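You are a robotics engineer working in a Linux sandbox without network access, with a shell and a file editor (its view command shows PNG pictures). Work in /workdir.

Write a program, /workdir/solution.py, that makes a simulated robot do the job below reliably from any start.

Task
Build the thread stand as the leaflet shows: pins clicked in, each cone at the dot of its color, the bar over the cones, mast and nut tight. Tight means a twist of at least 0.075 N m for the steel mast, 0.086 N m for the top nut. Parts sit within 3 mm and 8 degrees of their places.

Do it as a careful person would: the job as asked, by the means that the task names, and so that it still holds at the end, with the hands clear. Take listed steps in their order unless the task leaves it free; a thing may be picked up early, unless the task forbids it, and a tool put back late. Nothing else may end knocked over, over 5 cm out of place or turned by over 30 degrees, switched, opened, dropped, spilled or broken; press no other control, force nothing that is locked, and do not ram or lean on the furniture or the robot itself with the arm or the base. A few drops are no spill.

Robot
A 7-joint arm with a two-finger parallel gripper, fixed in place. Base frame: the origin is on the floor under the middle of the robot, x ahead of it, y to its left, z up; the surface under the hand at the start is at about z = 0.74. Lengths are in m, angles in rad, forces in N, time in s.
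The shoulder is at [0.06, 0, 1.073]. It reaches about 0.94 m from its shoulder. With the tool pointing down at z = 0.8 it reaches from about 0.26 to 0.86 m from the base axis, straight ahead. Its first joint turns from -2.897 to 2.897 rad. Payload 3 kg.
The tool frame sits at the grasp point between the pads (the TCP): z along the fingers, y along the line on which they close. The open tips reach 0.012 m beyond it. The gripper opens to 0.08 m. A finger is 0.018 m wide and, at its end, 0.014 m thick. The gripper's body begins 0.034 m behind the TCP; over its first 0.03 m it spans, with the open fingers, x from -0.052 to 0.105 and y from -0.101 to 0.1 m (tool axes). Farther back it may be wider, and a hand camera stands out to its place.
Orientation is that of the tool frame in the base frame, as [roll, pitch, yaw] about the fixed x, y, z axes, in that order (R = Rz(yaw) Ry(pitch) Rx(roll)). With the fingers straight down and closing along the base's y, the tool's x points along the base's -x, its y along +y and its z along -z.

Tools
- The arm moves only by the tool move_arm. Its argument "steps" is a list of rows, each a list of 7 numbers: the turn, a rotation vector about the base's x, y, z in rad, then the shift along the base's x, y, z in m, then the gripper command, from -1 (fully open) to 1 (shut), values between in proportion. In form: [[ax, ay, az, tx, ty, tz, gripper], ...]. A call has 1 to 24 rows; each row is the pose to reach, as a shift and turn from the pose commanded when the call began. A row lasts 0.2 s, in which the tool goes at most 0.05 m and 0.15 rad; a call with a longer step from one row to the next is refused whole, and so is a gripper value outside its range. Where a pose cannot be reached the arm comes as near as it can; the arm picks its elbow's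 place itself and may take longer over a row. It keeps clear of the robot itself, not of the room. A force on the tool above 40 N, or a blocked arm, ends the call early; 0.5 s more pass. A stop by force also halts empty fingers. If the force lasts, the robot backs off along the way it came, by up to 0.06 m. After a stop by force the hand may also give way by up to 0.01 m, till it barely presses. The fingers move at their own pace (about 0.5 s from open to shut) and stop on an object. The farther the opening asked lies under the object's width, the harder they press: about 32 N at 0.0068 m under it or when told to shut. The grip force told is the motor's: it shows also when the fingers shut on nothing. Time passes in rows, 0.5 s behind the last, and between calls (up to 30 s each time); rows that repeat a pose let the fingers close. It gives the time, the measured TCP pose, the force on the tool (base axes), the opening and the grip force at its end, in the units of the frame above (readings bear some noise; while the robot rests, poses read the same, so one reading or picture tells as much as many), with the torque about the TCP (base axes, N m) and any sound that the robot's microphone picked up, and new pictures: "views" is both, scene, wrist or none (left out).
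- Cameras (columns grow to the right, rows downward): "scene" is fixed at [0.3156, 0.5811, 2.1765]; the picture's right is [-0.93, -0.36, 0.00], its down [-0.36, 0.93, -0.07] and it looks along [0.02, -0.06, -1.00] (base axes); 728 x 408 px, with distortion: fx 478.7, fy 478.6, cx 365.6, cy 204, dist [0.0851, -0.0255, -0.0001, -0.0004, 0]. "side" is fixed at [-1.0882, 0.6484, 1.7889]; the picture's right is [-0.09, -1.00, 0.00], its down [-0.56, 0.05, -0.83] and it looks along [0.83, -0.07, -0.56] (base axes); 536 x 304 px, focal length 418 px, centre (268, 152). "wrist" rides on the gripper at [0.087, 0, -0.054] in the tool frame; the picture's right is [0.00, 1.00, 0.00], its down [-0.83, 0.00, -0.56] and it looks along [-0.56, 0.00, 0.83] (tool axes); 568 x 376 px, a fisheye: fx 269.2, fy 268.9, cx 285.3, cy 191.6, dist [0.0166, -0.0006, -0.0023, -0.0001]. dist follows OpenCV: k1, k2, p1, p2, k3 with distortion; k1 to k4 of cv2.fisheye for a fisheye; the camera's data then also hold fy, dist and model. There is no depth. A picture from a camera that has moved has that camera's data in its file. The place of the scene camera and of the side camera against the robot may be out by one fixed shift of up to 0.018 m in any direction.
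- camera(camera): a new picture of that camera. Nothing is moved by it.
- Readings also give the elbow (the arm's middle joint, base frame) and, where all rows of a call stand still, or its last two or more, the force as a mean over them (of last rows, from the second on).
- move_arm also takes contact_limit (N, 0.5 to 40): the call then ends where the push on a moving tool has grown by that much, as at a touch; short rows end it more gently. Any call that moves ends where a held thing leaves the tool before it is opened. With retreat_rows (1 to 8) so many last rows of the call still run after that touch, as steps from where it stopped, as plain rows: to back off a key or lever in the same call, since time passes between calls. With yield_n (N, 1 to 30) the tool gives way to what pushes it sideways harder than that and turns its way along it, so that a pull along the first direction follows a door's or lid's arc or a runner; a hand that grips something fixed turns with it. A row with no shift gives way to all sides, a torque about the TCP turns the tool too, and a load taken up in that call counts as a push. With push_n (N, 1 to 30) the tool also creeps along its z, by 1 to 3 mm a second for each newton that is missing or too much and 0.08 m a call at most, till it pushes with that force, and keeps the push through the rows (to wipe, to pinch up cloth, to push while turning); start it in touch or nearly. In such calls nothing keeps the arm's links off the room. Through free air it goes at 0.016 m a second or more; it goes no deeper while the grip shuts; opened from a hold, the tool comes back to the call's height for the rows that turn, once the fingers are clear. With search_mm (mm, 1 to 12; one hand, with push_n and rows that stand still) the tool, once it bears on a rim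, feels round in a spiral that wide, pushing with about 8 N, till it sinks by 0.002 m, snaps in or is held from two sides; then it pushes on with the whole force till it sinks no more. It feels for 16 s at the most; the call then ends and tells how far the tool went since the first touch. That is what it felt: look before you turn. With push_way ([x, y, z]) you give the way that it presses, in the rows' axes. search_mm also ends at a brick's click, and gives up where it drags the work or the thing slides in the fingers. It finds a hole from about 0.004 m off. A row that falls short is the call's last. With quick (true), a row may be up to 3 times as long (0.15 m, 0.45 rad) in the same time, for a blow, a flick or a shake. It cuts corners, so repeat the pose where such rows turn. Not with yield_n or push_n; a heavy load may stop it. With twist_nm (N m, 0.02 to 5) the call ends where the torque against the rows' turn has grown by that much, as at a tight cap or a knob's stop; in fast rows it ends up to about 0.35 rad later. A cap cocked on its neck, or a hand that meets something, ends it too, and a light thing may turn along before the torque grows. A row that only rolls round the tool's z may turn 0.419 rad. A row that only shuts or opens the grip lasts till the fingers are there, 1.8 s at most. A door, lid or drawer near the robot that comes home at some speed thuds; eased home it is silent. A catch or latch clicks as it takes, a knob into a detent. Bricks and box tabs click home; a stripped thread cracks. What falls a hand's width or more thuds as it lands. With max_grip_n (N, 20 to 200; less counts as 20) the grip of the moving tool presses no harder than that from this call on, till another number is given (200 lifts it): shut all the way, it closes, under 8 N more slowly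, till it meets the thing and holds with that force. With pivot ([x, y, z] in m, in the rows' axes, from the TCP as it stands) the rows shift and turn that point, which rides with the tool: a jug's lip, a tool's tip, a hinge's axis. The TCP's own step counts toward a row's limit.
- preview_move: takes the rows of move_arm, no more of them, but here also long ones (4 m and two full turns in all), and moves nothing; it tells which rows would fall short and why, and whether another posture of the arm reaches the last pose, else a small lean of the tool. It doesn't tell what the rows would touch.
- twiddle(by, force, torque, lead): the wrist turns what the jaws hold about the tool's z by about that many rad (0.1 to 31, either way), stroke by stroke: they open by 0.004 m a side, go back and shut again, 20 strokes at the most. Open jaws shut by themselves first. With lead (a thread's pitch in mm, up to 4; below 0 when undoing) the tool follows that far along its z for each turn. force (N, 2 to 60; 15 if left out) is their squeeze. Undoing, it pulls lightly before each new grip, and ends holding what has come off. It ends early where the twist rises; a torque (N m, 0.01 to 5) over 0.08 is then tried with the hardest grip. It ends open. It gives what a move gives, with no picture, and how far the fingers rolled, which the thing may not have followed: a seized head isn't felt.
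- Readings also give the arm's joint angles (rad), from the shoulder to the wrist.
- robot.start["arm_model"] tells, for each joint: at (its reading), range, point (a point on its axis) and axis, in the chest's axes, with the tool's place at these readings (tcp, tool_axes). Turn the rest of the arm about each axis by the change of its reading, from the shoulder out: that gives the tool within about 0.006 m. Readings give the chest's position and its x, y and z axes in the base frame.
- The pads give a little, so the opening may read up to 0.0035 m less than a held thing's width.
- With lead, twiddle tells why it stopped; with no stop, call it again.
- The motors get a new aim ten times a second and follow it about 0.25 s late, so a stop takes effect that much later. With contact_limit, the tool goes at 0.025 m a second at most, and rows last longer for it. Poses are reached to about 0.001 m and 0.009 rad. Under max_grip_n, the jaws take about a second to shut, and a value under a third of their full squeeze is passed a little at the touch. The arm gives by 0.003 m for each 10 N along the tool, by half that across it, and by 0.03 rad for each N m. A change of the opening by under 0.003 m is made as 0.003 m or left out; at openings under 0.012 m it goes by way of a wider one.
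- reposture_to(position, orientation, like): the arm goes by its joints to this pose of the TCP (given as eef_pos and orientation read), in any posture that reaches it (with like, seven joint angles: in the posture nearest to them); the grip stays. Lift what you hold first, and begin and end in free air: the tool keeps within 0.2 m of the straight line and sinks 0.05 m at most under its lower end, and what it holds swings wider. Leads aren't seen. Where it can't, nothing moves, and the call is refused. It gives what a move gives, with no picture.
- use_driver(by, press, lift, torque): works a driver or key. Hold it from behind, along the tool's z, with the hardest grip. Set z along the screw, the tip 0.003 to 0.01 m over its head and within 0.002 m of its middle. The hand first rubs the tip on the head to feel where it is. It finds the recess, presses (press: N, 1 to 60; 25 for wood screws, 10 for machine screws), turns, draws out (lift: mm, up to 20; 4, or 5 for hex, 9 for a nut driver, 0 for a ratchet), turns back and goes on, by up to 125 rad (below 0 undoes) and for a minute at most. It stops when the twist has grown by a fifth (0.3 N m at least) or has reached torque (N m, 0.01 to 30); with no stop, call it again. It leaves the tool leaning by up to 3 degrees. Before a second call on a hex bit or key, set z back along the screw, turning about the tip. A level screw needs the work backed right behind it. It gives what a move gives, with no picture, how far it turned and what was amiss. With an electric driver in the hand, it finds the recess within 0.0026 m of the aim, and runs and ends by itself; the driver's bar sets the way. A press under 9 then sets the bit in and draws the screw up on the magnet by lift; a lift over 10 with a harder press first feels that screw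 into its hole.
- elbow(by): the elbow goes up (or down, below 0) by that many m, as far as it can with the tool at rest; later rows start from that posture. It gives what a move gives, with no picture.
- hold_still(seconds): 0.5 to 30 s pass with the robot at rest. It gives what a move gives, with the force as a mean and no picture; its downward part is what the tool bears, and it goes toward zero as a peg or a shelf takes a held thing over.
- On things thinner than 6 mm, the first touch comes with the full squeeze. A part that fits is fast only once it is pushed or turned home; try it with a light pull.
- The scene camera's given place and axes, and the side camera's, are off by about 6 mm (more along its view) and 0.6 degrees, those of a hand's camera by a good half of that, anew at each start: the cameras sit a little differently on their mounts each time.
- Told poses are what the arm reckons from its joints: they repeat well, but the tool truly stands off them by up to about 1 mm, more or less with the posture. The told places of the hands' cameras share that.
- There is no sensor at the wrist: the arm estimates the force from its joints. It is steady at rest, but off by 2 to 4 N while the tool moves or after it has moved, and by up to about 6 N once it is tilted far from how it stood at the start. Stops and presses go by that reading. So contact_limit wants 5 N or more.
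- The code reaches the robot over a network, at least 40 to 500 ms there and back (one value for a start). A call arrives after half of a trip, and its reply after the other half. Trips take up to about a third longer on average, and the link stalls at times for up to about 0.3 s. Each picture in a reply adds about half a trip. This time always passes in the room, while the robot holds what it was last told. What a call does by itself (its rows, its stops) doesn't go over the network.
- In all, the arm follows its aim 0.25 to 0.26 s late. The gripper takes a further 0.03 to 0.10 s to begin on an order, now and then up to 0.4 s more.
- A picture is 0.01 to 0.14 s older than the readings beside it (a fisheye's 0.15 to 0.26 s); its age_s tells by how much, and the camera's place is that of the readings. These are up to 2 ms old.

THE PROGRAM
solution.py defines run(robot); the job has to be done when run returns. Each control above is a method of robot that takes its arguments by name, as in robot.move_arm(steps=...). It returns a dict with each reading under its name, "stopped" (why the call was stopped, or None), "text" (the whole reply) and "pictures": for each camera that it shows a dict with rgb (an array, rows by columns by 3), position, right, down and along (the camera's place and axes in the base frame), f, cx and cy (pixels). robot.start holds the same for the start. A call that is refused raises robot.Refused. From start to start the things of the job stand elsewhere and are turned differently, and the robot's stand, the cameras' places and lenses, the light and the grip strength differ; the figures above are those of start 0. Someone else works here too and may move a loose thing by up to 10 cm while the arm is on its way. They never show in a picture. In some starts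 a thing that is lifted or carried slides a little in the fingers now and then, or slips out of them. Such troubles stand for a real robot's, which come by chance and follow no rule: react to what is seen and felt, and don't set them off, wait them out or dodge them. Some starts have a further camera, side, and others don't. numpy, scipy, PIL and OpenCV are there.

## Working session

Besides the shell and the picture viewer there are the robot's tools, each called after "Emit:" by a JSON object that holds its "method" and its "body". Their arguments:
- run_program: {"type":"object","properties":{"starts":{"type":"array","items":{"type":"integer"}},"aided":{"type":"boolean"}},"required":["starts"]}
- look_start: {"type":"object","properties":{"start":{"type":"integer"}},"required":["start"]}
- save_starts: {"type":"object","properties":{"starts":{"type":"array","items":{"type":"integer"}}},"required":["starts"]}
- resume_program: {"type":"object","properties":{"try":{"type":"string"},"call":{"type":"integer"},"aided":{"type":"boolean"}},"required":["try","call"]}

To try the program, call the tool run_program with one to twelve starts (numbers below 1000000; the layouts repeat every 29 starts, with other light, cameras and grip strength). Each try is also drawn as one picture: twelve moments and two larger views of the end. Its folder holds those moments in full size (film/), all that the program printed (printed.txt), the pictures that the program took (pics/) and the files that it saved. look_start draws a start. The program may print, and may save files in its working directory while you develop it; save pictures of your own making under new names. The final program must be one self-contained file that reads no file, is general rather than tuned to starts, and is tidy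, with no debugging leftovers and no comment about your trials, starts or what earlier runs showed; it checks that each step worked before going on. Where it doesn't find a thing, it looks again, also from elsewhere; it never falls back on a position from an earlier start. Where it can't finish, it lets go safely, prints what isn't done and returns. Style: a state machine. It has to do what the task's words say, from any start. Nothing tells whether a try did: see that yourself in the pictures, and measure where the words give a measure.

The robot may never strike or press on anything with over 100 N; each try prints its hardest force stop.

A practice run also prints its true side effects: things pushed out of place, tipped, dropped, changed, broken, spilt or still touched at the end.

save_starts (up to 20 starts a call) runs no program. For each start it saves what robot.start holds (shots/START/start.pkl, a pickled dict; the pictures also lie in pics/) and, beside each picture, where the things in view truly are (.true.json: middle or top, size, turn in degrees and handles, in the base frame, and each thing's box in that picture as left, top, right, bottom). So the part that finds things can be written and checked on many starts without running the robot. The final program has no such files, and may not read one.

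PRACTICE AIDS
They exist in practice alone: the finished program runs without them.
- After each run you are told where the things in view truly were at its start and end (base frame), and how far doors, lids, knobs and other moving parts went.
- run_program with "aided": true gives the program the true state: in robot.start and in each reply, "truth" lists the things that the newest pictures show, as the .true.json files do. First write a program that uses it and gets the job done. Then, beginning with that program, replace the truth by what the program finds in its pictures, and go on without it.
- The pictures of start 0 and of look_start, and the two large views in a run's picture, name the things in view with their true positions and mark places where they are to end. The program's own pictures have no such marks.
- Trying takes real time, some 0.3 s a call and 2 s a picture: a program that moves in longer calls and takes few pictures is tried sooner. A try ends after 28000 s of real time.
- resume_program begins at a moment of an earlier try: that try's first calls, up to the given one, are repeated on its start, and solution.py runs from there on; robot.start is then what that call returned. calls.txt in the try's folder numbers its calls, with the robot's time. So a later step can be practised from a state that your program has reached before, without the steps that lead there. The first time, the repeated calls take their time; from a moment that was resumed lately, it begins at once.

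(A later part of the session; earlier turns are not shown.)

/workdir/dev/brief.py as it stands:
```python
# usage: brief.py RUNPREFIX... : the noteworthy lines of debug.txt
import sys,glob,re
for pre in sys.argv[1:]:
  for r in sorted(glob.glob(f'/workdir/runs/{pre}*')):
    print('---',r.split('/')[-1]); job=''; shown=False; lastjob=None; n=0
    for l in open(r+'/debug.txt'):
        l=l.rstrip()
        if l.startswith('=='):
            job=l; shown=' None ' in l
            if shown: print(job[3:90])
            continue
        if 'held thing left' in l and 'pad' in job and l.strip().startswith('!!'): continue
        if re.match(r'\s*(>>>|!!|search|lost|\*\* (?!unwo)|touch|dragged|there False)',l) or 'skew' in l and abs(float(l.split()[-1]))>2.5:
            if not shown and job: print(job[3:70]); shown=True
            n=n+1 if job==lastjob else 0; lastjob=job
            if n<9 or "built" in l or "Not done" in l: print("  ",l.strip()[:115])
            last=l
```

```bash
cd /workdir && ls && ls runs | tail -20 && python3 dev/brief.py 050 | grep -v unwind | tail -60
```

```text
dev
old_src
pics
runs
shots
solution.py
src
src_ctx10a
src_ctx6
src_ctx8
src_ctx9a
src_ctx9b
start0
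tab.py
tab2.py
v
045_start127
046_start1
046_start12
046_start18
046_start28
046_start3
046_start7
047_start18
048_start204
048_start206
048_start207
048_start208
048_start209
048_start210
048_start211
048_start213
048_start215
048_start216
049_start215
050_start215
--- 050_start215
```

```bash
cd /workdir && cp -r src src_ctx10b && python3 dev/final.py && python3 dev/lint.py solution.py; wc -l solution.py; cat dev/final.py dev/build.sh
```

```text
2538 lines
attrs never read set()
2538 solution.py
# builds the clean solution.py from src/ (without the debug tail and debug calls)
import glob,re,ast,sys
out=[]
for f in sorted(glob.glob('/workdir/src/[a-y]_*.py')):
    for line in open(f):
        if re.search(r'\b(DBG|CHECKPOINT|SURVEYED|CHOSEN)\(',line): continue
        out.append(line)
s=''.join(out).rstrip('\n')+'\n'
a='    def run(self, state=State.EXPLORE):\n'; assert a in s
s=s.replace(a,'    def run(self):\n        state = State.EXPLORE\n')
ast.parse(s)
assert not re.search(r'\b(PIC|SWIVEL)\(|open\(',s.replace('.open(','')), 'leftover'
open(sys.argv[1] if len(sys.argv)>1 else '/workdir/solution.py','w').write(s)
print(s.count('\n'),'lines')
for i,l in enumerate(s.split('\n'),1):
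    if len(l)>120: print(i,len(l),l.strip())
#!/bin/bash
cd /workdir; cat src/[a-z]_*.py > solution.py; python3 -c "import ast;ast.parse(open('solution.py').read())" && wc -l solution.py
```

```bash
cd /workdir && ls runs/050_start215; cat dev/brief.py; wc runs/050_start215/*.txt; cat runs/050_start215/printed.txt | tail -40
```

```text
calls.txt
debug.txt
film
film.png
pics
printed.txt
solution.py
states.pkl
# usage: brief.py RUNPREFIX... : the noteworthy lines of debug.txt
import sys,glob,re
for pre in sys.argv[1:]:
  for r in sorted(glob.glob(f'/workdir/runs/{pre}*')):
    print('---',r.split('/')[-1]); job=''; shown=False; lastjob=None; n=0
    for l in open(r+'/debug.txt'):
        l=l.rstrip()
        if l.startswith('=='):
            job=l; shown=' None ' in l
            if shown: print(job[3:90])
            continue
        if 'held thing left' in l and 'pad' in job and l.strip().startswith('!!'): continue
        if re.match(r'\s*(>>>|!!|search|lost|\*\* (?!unwo)|touch|dragged|there False)',l) or 'skew' in l and abs(float(l.split()[-1]))>2.5:
            if not shown and job: print(job[3:70]); shown=True
            n=n+1 if job==lastjob else 0; lastjob=job
            if n<9 or "built" in l or "Not done" in l: print("  ",l.strip()[:115])
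            last=l
 165  660 3296 runs/050_start215/calls.txt
  43  238 1304 runs/050_start215/debug.txt
   0    0    0 runs/050_start215/printed.txt
 208  898 4600 total
```

```bash
cd /workdir && diff -r src_ctx10a src | head -500
```

```text
diff -r src_ctx10a/a_head.py src/a_head.py
25a26
> IN_HOLE = PLATE - 0.005                     # where a pin bears in the base before it clicks in
diff -r src_ctx10a/c_find.py src/c_find.py
165a166,167
>     table = np.round((table_outline(plan) - plan.corner) / plan.cell).astype(np.int32)
>     stuff *= cv2.fillConvexPoly(np.full_like(stuff, 0.6), table, 1.0)       # the floor counts less
diff -r src_ctx10a/e_plan.py src/e_plan.py
27c27,28
<         points = slab(thing, *SIZE[kind], thing.top - 0.001)
---
>         # The hand comes from above, so all that is under the raised bar is barred as well.
>         points = np.concatenate([slab(thing, *SIZE[kind], z) for z in np.arange(thing.top - 0.001, TABLE, -0.04)])
diff -r src_ctx10a/g_scene.py src/g_scene.py
117c117
<         self.leaflet = find_long(top, "leaflet", [base]) or self.leaflet
---
>         self.leaflet = self.leaflet or find_long(top, "leaflet", [base])
140a141,142
>         counts = {kind: len(PLACES[kind]) for kind in ORDER}
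>         counts["cone"] = sum(thing.kind == "cone" for thing in self.things())       # there are spare ones
143,144c145
<             if (len(known) < sum(other.kind == thing.kind for other in self.things())
<                     and all(np.linalg.norm(part.xy - thing.xy) > 0.01 for part in known)):
---
>             if len(known) < counts[thing.kind] and all(np.linalg.norm(part.xy - thing.xy) > 0.01 for part in known):
196a198,213
> 
>     def stuck_pin(self, views, part):
>         """The missing pin, if it stands in one of the holes; there it leans until it is clicked in."""
>         steps = np.arange(-0.135, 0.14, 0.01)
>         axes = unit(lift(np.dstack(np.meshgrid(steps, steps)).reshape(-1, 2), 1.0))
>         seen_open = [own for view in views for own, _ in self.marks(view, self.base, 0.003)]
>         self.discount(views, part)
>         options = []
>         for hole in (self.base.at(x) for x in self.open_places("pin") if seen_open.count((x, 0.0)) < 3):
>             evidence = pose_evidence(views, part, lift(hole, IN_HOLE) + HEIGHT["pin"] / 2 * axes, axes, 0.001)
>             x, y, z = unit(np.maximum(evidence - 0.9 * evidence.max(), 1e-9) @ axes)
>             pin = Thing("pin", hole, np.arctan2(y, x), IN_HOLE, lean=max(np.arccos(z), 0.001), origin=part)
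>             options.append((evidence.max(), pin))
>         DBG('  stuck', [seen_open.count((x, 0.0)) for x in self.open_places("pin")], [(round(e, 2), np.degrees([t.yaw, t.lean]).round(1).tolist()) for e, t in options])
>         evidence, pin = best_of(options)
>         return pin if evidence > 0.3 else None
diff -r src_ctx10a/h_build.py src/h_build.py
13a14
>     PRESS_HOME = auto()
52a54
>         self.vain_grips = []        # where the jaws got hold of nothing
222c224,226
<         """The missing part as close views show it lying, or None."""
---
>         """The missing part as close views show it lying, or None. Places that were tried in vain count less."""
>         if part.kind == "pin" and (pin := self.scene.stuck_pin(self.views, part)):
>             return pin
225c229
<             fits.append(self.scene.refit(self.close_views(guess), guess))
---
>             evidence, found = self.scene.refit(self.close_views(guess), guess)
226a231,232
>             tries = sum(np.linalg.norm(guess.middle - place) < 0.04 for place in self.vain_grips)
>             fits.append((evidence * 0.75 ** tries, found))
359a366,372
>         def in_place():
>             x = min(STATIONS, key=lambda x: np.linalg.norm(scene.base.at(x) - thing.xy))
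>             for ease, pick, load in holds:
>                 place = load.pose(Thing(kind, thing.xy, pick.yaw, handling.release))
>                 merit = self.planner.merit(place, others, handling.opening, 0.05)
>                 yield ease * merit * np.cos(place.tilt), Job(thing, x, pick, place)
> 
378c391
<         for way in ways:
---
>         for way in [in_place()] * (thing.foot == IN_HOLE) + ways:
515,516c528,533
<         views = [self.look_from(self.viewpoint(point, grip, self.LOOK_HEIGHT, 0.35 if is_rod else 0.3, aside))
<                  for aside in ((0.09, -0.09) if is_rod else (0.0,))]
---
>         if is_rod:
>             stance, z = replace(grip, tilt=max(grip.tilt, -0.1)), point[2] + 0.16
>             poses = [self.viewpoint(point, stance, z, 0.45 - min(stance.tilt, 0.1), aside) for aside in (0.09, -0.09)]
>         else:
>             poses = [self.viewpoint(point, grip, self.LOOK_HEIGHT, 0.3)]
>         views = [self.look_from(pose) for pose in poses]
571a589
>             self.vain_grips.append(thing.middle)
573a592,593
>         if thing.foot == IN_HOLE:
>             return State.PRESS_HOME
657a678,681
>         if not found and self.load.kind == "pin" and self.foot[2] > entry + 0.002:
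>             self.press(30, 7)
>             found = self.arm.clicked()
>             DBG('  search press', (self.foot - lift(xy, entry)) * 1e3, self.arm.sounds)
689a714,717
>         return self.leave_on_base()
> 
>     def leave_on_base(self):
>         self.scene.put_on_base(self.load.kind, self.job.station)
691d718
<         self.scene.put_on_base(kind, self.job.station)
693a721,728
> 
>     def press_home(self):
>         """Sets a pin upright that was found standing loose in its hole, and clicks it in."""
>         pose = self.upright(self.job.thing.xy, self.foot[2], self.job.place.yaw)
>         self.arm.sounds = ""
>         self.arm.steer(self.load.foot, self.job.thing.xy, pose.axes, [self.foot[2]] * 2)
>         self.click_in()
>         return self.leave_on_base()
diff -r src_ctx10a/z_debug.py src/z_debug.py
92c92
<     for o, d in ((b, dict(screwed=0.005, alignments=0)), (b.scene, dict(slack=None, skew=0.0))):
---
>     for o, d in ((b, dict(screwed=0.005, alignments=0, vain_grips=[])), (b.scene, dict(slack=None, skew=0.0))):
```

```bash
cd /workdir && cat runs/050_start215/debug.txt; cat src/h_build.py | sed -n 1,420p
```

```text
  over [0.66 0.84 5.1 ] swivel -8
  lowered [0.22 1.08 1.7 ] snap
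  press 25 snap 11.5012
  base 7 [ 0.64  0.27 -0.08]
  rod stands 0.4171
  done c91/p1 365.4 
== pin 0.055 from [0.41 0.62] r 0.72 tilt -30/-30 lean 0 merit 0.74 rel -71 -> -20 
  rod 0.67
  seen [0.1  0.53]
  there True c96/p4
  at [ 0.09 -0.12  0.4 ] swivel -17
  grip 0.0087 43.0 c102/p5
  base 5 [-0.21  0.27  0.  ]
  arrive c105/p6 0.0087
  over [-0.01 -0.23  2.7 ] swivel -10
  lowered [ 0.31 -0.58 -4.7 ] 
  press 25 snap 0.1013
  base 6 [ 0.41 -0.62 -0.06]
  rod stands 0.4787
  done c118/p7 427.7 
== pin -0.125 from [0.35 0.69] r 0.75 tilt 0/0 lean 0 merit 0.95 rel 43 -> 31 
  rod 0.81
  seen [-0.23 -0.33]
  there True c123/p10
  at [ 0.04  0.07 -0.1 ] swivel -23
  grip 0.0081 42.6 c129/p11
  base 3 [[-0.7, 0.0], [-0.6, 0.0], [-0.6, -0.0]]
  arrive c132/p12 0.009
  over [0.17 0.16 2.4 ] swivel -11
  lowered [ 0.68  0.11 -5.5 ] 
  press 25 snap 0.0028
  base 5 [0.64 0.12 0.02]
  rod stands 0.3662
  done c144/p13 484.1 
== pin 0.125 from [0.33 0.72] r 0.77 tilt -16/-16 lean 0 merit 0.79 rel 100 -> -72 
  rod 0.77
  seen [-0.09 -0.4 ]
  there True c148/p16
  at [0.1  0.34 0.7 ] swivel -19
  grip 0.009 42.6 c154/p17
  base 3 [[0.3, 0.0], [0.3, -0.0], [0.5, 0.1]]
  arrive c158/p18 0.009
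  over [0.58 0.27 2.5 ] swivel 0

# ---------------------------------------------------------------- the job

class State(Enum):
    EXPLORE = auto()
    SURVEY = auto()
    SEEK = auto()
    CHOOSE = auto()
    DRAG = auto()
    INSPECT = auto()
    PICK = auto()
    CARRY = auto()
    FIT = auto()
    PRESS_HOME = auto()
    PUSH_DOWN = auto()
    TIGHTEN = auto()
    VERIFY = auto()
    ALIGN = auto()
    SET_DOWN = auto()
    RECOVER = auto()
    FINISH = auto()
    END = auto()


@dataclass
class Job:
    """One part on its way: to a station on the base, or (station None) to a handier spot on the table."""
    thing: Thing
    station: float
    pick: Pose
    place: Pose


class Builder:
    SURVEY_HEIGHT, LOOK_HEIGHT = 1.12, 1.05
    WIDEST_AZIMUTH = 2.05
    STEEPEST = np.radians(67)   # tilt of the hand, to stand a fallen part up
    FAIR = 0.25                 # the merit of a job that needs no preparing
    MOST_SETBACKS = 12          # in a row, with no part fitted in between
    MOST_ALIGNMENTS = 6

    def __init__(self, robot):
        self.arm = Arm(robot)
        self.planner = Planner(robot.start)
        self.scene = Scene()
        self.scene.table = table_colour(robot.start["pictures"]["wrist"])
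        self.span = None            # the azimuths between which the table lies
        self.tour = []              # the poses from which the table was first seen, with their views
        self.views = []             # of the latest survey
        self.job = self.load = None
        self.felt = None            # the pixels that a pad filled when it was taken
        self.foreseen = []          # parts for which it is settled whether they can wait where they are
        self.spares_shifted = []    # where spare cones were put that stood in the way
        self.vain_grips = []        # where the jaws got hold of nothing
        self.screwed = 0.0          # how far the latest thread has gone in
        self.alignments = 0
        self.setbacks = 0

    def run(self, state=State.EXPLORE):
        while state is not State.END:
            CHECKPOINT(self, state)
            try:
                state = getattr(self, state.name.lower())()
            except (Setback, self.arm.robot.Refused, ValueError) as setback:
                print(f"{state.name.lower()}: {setback}")
                self.setbacks += 1
                state = State.END if state is State.FINISH else State.RECOVER
        left = [f"{len(self.scene.open_places(kind))} x {kind}" for kind in ORDER if self.scene.open_places(kind)]
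        left += [f"tightening the {self.scene.slack}"] * bool(self.scene.slack)
        left += ["turning the bar over the cones"] * bool(abs(self.scene.skew) > np.radians(8))
        print("Not done: " + ", ".join(left) if left else "The stand is built.")

    # ---- going

    def holding(self):
        if self.load.kind == "pad":
            return self.arm.feels_grip()
        return self.arm.width > HANDLING[self.load.kind].width - 0.005

    def check_hold(self):
        if self.load and not self.holding():
            self.arm.line(rest=4)
            if not self.holding():
                kind, self.load = self.load.kind, None
                raise Setback(f"the {kind} slipped out of the fingers")

    def travel(self, goal, **options):
        """Takes the hand to a pose by a free way, and makes sure that the load has come along."""
        if goal is None:
            raise Setback("no free place in reach for the hand")
        stopped = None
        for _ in range(3):
            if stopped == Arm.FELL_SHORT or self.arm.twisted():
                self.unwind()
            legs = self.planner.route(self.arm.pose, goal, self.scene.obstacles(), self.arm.opening, self.load)
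            stopped = self.arm.follow(legs, **options)
            self.check_hold()
            if not stopped:
                return
            if stopped != Arm.FELL_SHORT and "left the tool" not in stopped:
                break
        raise Setback(f"stopped on the way ({stopped})")

    def rise(self):
        """Goes straight up as far as the arm reaches, then to where it is above everything."""
        self.arm.ease_wrist(*self.planner.roll_range)
        pose = self.arm.pose
        z = max(pose.position[2], self.SURVEY_HEIGHT + (np.linalg.norm(self.load.foot) if self.load else 0.0))
        self.arm.line(self.planner.ceiling(pose, z).position, step=0.02, contact_limit=30)
        high = self.planner.within_reach(pose.at_height(z))
        if high:
            self.arm.line(high.position, step=0.02)
        return self.arm.position[2] > z - 0.03

    def unwind(self):
        """Gives the joints room again."""
        DBG('   ** unwind', self.arm.joints)
        if self.rise():
            azimuth = np.clip(self.planner.polar(self.arm.position)[1], -self.WIDEST_AZIMUTH, self.WIDEST_AZIMUTH)
            position = self.planner.cartesian(0.6, azimuth, self.arm.position[2] + 0.03)
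            tilt = np.clip(self.arm.pose.tilt, -0.5, 0.3) if self.load else 0.0
            self.arm.straighten(self.planner.within_reach(Pose(position, azimuth, tilt)))
        DBG('   ** unwound', self.arm.joints)

    # ---- looking

    def view(self):
        return View(self.arm.reply["pictures"]["wrist"], self.scene.mount, self.scene.table,
                    0.0 if self.load else self.arm.width)

    def look_from(self, pose):
        self.travel(pose, views="wrist")
        return self.view()

    def viewpoint(self, point, grip, z, slant, aside=0.0):
        return self.planner.viewpoint(point, grip, z, slant, aside, self.scene.obstacles(), self.arm.opening, self.load)

    def viewpoints(self, centre, points, grip, z, obstacles):
        """Poses near the grip that look at the centre, those first that have the most of the points in view."""
        options = []
        for turn, slant, aside in itertools.product((0, 0.7, -0.7, 1.5, -1.5), (0.3, 0.55), (0, 0.07, -0.07)):
            pose = self.viewpoint(centre, replace(grip, yaw=grip.yaw + turn), z, slant, aside)
            if pose and self.planner.suits(pose):
                seen = sum(would_see(pose, point, obstacles, self.load) for point in points)
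                options.append((seen + 3 - 0.8 * abs(turn) - 3 * abs(aside) - slant, pose))
        return ranked(options)

    def lookout(self, azimuth, outer=False):
        azimuth = np.clip(azimuth, -self.WIDEST_AZIMUTH, self.WIDEST_AZIMUTH)
        return Pose(self.planner.cartesian(0.73 if outer else 0.46, azimuth, self.SURVEY_HEIGHT),
                    azimuth, 0.0 if outer else -0.15)

    def arc(self, step, outer):
        """Lookouts from one end of the table to the other, which are other ones after each setback."""
        count = int(np.ptp(self.span) / step) + 2 + self.setbacks % 3
        return [self.lookout(azimuth, outer) for azimuth in np.linspace(*self.span, count)]

    # ---- states: getting to know the table

    def explore(self):
        """Follows the table to both its ends, finds the base and calibrates the camera on it."""
        def has_table(view, azimuth):
            line = np.array([self.planner.cartesian(radius, azimuth, TABLE) for radius in np.arange(0.4, 0.85, 0.01)])
            return (np.abs(view.sample(line)[:, 1:]).max(1) < 0.12).sum() >= 8

        scene, step = self.scene, 0.33 - 0.04 * (self.setbacks % 3)
        self.arm.line(lift(self.arm.position[:2], self.SURVEY_HEIGHT))
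        first = self.planner.polar(self.arm.position)[1]
        inner = {first: self.look_from(self.lookout(first))}
        for way in (step, -step):
            azimuth = first
            while azimuth * np.sign(way) < self.WIDEST_AZIMUTH - 0.15 and has_table(inner[azimuth], azimuth + way):
                azimuth += way
                inner[azimuth] = self.look_from(self.lookout(azimuth))
        scene.table = np.median([table_colour(view.picture) for view in inner.values()], 0)
        self.span = np.clip([min(inner) - step / 2, max(inner) + step / 2], -self.WIDEST_AZIMUTH, self.WIDEST_AZIMUTH)
        tour = [(self.lookout(azimuth), View(inner[azimuth].picture, scene.mount, scene.table))
                for azimuth in sorted(inner, reverse=True)]
        tour += [(pose, self.look_from(pose)) for pose in self.arc(0.25, outer=True)]

        base = scene.find_base([view for _, view in tour])
        if not base:
            raise Setback("the base is not to be seen")
        centre, azimuth = lift(base.xy, PLATE), self.planner.polar(base.xy)[1]
        for turn, tilt, slant in ((-1.4, 0, 0.3), (0, 0, 0.3), (1.5, 0, 0.3), (1.5, -0.35, 0.6), (3.0, 0, 0.3)):
            pose = self.viewpoint(centre, Pose(centre, azimuth + turn, tilt), 1.04, slant)
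            tour.append((pose, self.look_from(pose)))
        views = [view for _, view in tour]
        scene.calibrate(views, base)
        DBG('mount', scene.mount[:3] * 1e3, np.degrees(scene.mount[3:]), 'views', len(views), 'az', np.degrees(self.span))
        scene.map(views)
        self.tour, scene.kit = tour, [replace(thing) for thing in scene.loose]
        SURVEYED(self)
        return State.CHOOSE

    def survey(self):
        """Looks over the whole table again, from where it was first seen; if setbacks go on, from elsewhere too."""
        self.arm.opening = 0.08
        self.views = []
        for pose, earlier in self.tour:
            self.views.append(self.look_from(pose))
            self.views[-1].earlier = earlier
        if self.setbacks > 2:
            self.views += [self.look_from(pose) for pose in self.arc(0.25, outer=self.setbacks % 2)]
        self.scene.map(self.views)
        self.scene.take_stock(self.views)
        SURVEYED(self)
        return State.SEEK if self.scene.caught_pad(self.views) is None else State.PUSH_DOWN

    def close_views(self, thing):
        """Looks at a thing from nearby and from all sides."""
        z, views = max(thing.top + 0.065, thing.middle[2] + 0.7 * HEIGHT[thing.kind]), []
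        self.scene.loose.append(thing)
        try:
            for turn in (-1.2, 0.0, 1.3, 2.6):
                pose = self.viewpoint(thing.middle, Pose(None, self.planner.polar(thing.xy)[1] + turn), z, 0.3)
                if pose:
                    views.append(self.look_from(pose))
        finally:
            self.scene.loose.remove(thing)
        return views

    def locate(self, part):
        """The missing part as close views show it lying, or None. Places that were tried in vain count less."""
        if part.kind == "pin" and (pin := self.scene.stuck_pin(self.views, part)):
            return pin
        fits = []
        for guess in self.scene.seek(self.views, part):
            evidence, found = self.scene.refit(self.close_views(guess), guess)
            DBG('  close', PIC())
            tries = sum(np.linalg.norm(guess.middle - place) < 0.04 for place in self.vain_grips)
            fits.append((evidence * 0.75 ** tries, found))
            if fits[-1][0] > 0.35:
                break
        evidence, found = best_of(fits)
        return found if evidence > 0.25 else None

    def seek(self):
        """Finds out where and how the parts lie that the survey did not find standing on the table."""
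        scene = self.scene
        for part in scene.missing():
            if part.kind in ("bar", "nut") and part.kind == scene.step and self.look_at_fitted(part.kind, 0.0):
                scene.put_on_base(part.kind, 0.0)
            elif part.kind in PROFILE and (found := self.locate(part)):
                if found.kind == "mast" and not found.lean and np.linalg.norm(found.xy - scene.base.xy) < 0.006:
                    scene.put_on_base("mast", 0.0)
                else:
                    scene.loose.append(found)
        return State.CHOOSE

    # ---- states: deciding

    @staticmethod
    def opening(thing, yaw):
        """How wide the jaws are, to pass round the thing with the hand at that yaw."""
        return HANDLING[thing.kind].opening + 0.028 * abs(np.sin(thing.lean) * np.sin(yaw - thing.yaw))

    def lying_grips(self, thing, obstacles):
        """The ways to hold a fallen part. A rod may be taken aslant if it has room to swing as the jaws shut."""
        grips, everything = [], np.r_[obstacles, balls(thing)]
        for rank, point in enumerate(thing.on_axis(LYING_HOLDS[thing.kind])):
            floor = self.scene.floor(point[:2])
            walls = obstacles[obstacles[:, 2] > floor]
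            for turn in np.radians(np.arange(-90, 90, 15)):
                slant = abs(np.sin(thing.lean) * np.sin(turn))
                may_swing = thing.kind in RODS and swings_freely(thing, point[:2], turn, walls)
                if slant >= (0.75 if may_swing else 0.3 if thing.kind == "pad" else 0.09):
                    continue
                for yaw in (thing.yaw + turn, thing.yaw + turn + np.pi):
                    opening = self.opening(thing, yaw)
                    found = self.planner.grips(point, [yaw], everything, opening, 0.04, floor=floor)
                    grips += [((1 - slant) * 0.95 ** rank * merit, pose) for merit, pose in found
                              if merit and not between_jaws(pose, opening, walls)]
        return grips

    def pick_grips(self, thing, obstacles, thorough=False):
        """The ways to hold the thing where it is. A thorough search also takes a pad short of its middle."""
        if thing.lean:
            return self.lying_grips(thing, obstacles)
        handling = HANDLING[thing.kind]
        yaws = np.r_[Planner.YAWS, Planner.YAWS + np.radians(5)] if thorough else Planner.YAWS
        return self.planner.grips(lift(thing.xy, thing.foot + handling.hold_at),
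                                  thing.yaw + np.array([0, np.pi]) if thing.kind == "bar" else yaws,
                                  obstacles, handling.opening, 0.04, floor=max(thing.foot, TABLE),
                                  insets=(0.0, 0.003, 0.006) if thorough and thing.kind == "pad" else (0.0,))

    def place_grips(self, kind, station, scene, but=None):
        handling, base = HANDLING[kind], scene.base
        yaws = base.yaw + (np.array([0, np.pi]) if kind == "bar" else Planner.YAWS)
        return self.planner.grips(lift(base.at(station), handling.release + handling.hold_at), yaws,
                                  scene.obstacles(but, station), handling.opening,
                                  handling.entry - handling.release + 0.022, 1.5 if kind in THREAD_PITCH else 0.0)

    @staticmethod
    def match(thing, station, picks, places):
        """The best job that takes the thing and leaves it with the hand at one and the same tilt."""
        lean_cost = 2.0 if thing.kind in THREAD_PITCH else 0.3
        return best_of((a * b / (1 + lean_cost * abs(pick.tilt)), Job(thing, station, pick, place))
                       for (a, pick), (b, place) in zip(picks, places))

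    def choose(self):
        """Settles which part goes where next, and how the hand stands at both ends."""
        scene, kind = self.scene, self.scene.step
        self.planner.daring = 0.001 * np.clip(self.setbacks - 1, 0, 5)
        bar_can_turn = "nut" in (kind, scene.slack) and self.alignments < self.MOST_ALIGNMENTS
        if bar_can_turn and abs(scene.skew) > np.radians(2.5):
            return State.ALIGN
        if scene.slack:
            return State.TIGHTEN
        for thing in scene.loose:
            if thing.lean:
                if self.plan_righting(thing):
                    return State.PICK
                if self.plan_clearing(thing, 0.0):
                    return State.INSPECT
                if self.plan_drag(thing, 0.0):
                    return State.DRAG
        if kind is None:
            return State.FINISH
        if self.plan_ahead():
            return State.INSPECT
        stations = scene.open_places(kind)
        things = list(dict.fromkeys(thing for x in stations for thing in scene.candidates(kind, x)))
        if not things:
            raise Setback(f"no {kind} is to be seen")
        picks = {thing: self.pick_grips(thing, scene.obstacles(but=thing)) for thing in things}
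        places = {x: self.place_grips(kind, x, scene, things[0] if len(things) == 1 else None) for x in stations}
        jobs = {(thing, x): self.match(thing, x, picks[thing], places[x])
                for x in stations for thing in scene.candidates(kind, x)}
        pairings = itertools.permutations(things + [None] * (len(stations) - len(things)), len(stations))
        chosen = max(([jobs[pair] for pair in zip(pairing, stations) if pair in jobs] for pairing in pairings),
                     key=lambda chosen: sum(np.log(1 + 1000 * merit) for merit, _ in chosen))
        merit, self.job = next((option for option in chosen if option[0] > self.FAIR), best_of(chosen))
        if merit <= self.FAIR:
            for thing in (thing for thing in things if thing.foot != IN_RACK):
                ease = best_of(picks[thing])[0]
                if picks[thing] and self.plan_relay(thing, scene, merit):
                    return State.INSPECT
                if ease < 0.5 and self.plan_drag(thing, ease):
                    return State.DRAG
                if ease < 0.5 and self.plan_clearing(thing, ease):
                    return State.INSPECT
        if merit == 0:
            raise Setback(f"the hand has no room to take a {kind} to its place")
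        CHOSEN(self, merit)
        return State.INSPECT

    def plan_righting(self, thing):
        """Plans to stand a fallen part up: a rod in its place on the base, any other part on the table.

        Where the hand cannot tilt that far, the part is left leaning so little that it tips upright by
        itself. Failing that, it is laid on its side at a handier spot.
        """
        scene, kind, others = self.scene, thing.kind, self.scene.obstacles(but=thing)
        handling = HANDLING[kind]
        holds = [(ease, pick, Load.of(thing, pick.position, pick.axes))
                 for ease, pick in sorted(self.lying_grips(thing, others), key=lambda grip: -grip[0])]
        spots = [spot.xy for spot in scene.free_spots(thing) if 0.42 < self.planner.polar(spot.xy)[0] < 0.74]
        spots = spots[:3] + spots[3:100:16]

        @functools.cache
        def able(lean):
            """The easiest holds with which the hand can give the part that lean."""
            return [hold for hold in holds if abs(hold[2].pose(replace(thing, lean=lean)).tilt) < self.STEEPEST][:24]

        def in_place():
            x = min(STATIONS, key=lambda x: np.linalg.norm(scene.base.at(x) - thing.xy))
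            for ease, pick, load in holds:
                place = load.pose(Thing(kind, thing.xy, pick.yaw, handling.release))
                merit = self.planner.merit(place, others, handling.opening, 0.05)
                yield ease * merit * np.cos(place.tilt), Job(thing, x, pick, place)

        def to_base():
            for (ease, pick, load), x, yaw in itertools.product(able(0.0), scene.open_places(kind), Planner.YAWS):
                place = load.pose(Thing(kind, scene.base.at(x), yaw, handling.release))
                merit = self.planner.merit(place, others, handling.opening, 0.05)
                yield ease * merit * np.cos(place.tilt), Job(thing, x, pick, place)

        def to_table(lean):
            for sign, (rank, xy), yaw in itertools.product((1, -1), enumerate(spots), Planner.YAWS[::3]):
                onward = Pose(lift(xy, TABLE + 0.03), yaw + np.pi * (sign < 0), -0.6)
                handy = self.planner.merit(onward, others, handling.opening, 0.04) ** 2 if lean > 1.5 else 1.0
                for ease, pick, load in able(sign * lean) if handy else ():
                    place = load.pose(thing.rested(xy, TABLE, yaw, sign * lean)).over(TABLE)
                    merit = self.planner.merit(place, others, handling.opening, 0.04, load=load)
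                    yield ease * merit * handy * 0.93 ** rank, Job(thing, None, pick, place)

        tipping = np.arctan(2 * RADIUS[kind] / HEIGHT[kind])
        ways = [to_base()] if kind in RODS else [to_table(share * tipping) for share in (0.0, 0.25, 0.45, 0.65)]
        ways += [to_table(LYING[kind] + extra) for extra in ((0.0, 0.2, 0.4) if thing.lean > 2.3 else (0.0,))]
        for way in [in_place()] * (thing.foot == IN_HOLE) + ways:
            merit, job = best_of(way)
            if merit > 0.03:
                self.job = job
                CHOSEN(self, merit)
                return True
        return False

    def plan_ahead(self):
        """Plans to move a part while that is still easy, if the growing stand would bar the way to it."""
        for thing in self.scene.loose:
            if thing.kind in SIGHT_HEIGHT and thing not in self.foreseen and self.scene.wanted(thing):
                self.foreseen.append(thing)
                if thing.kind != self.scene.step:
                    then = self.scene.ahead(thing.kind)
                    ease = best_of(self.pick_grips(thing, then.obstacles(but=thing)))[0]
                    DBG('  ahead', thing.kind, thing.xy, ease) if ease < 0.5 else None
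                    if ease < 0.3 and self.plan_relay(thing, then, ease + 0.1):
                        return True
        return False

    def plan_relay(self, thing, then, to_beat):
        """Plans to set the thing down at a spot where it is easier to take in the scene as it is then."""
        kind, others, later = thing.kind, self.scene.obstacles(but=thing), then.obstacles(but=thing)
        picks = self.pick_grips(thing, others, thorough=True)
        ease = best_of(picks)[0]
        if kind == "bar" or ease < to_beat + 0.1:
            return False
        ends = [self.place_grips(kind, x, then) for x in then.open_places(kind) if thing in then.candidates(kind, x)]
        if max(best_of(places)[0] for places in ends) < to_beat + 0.2:
```

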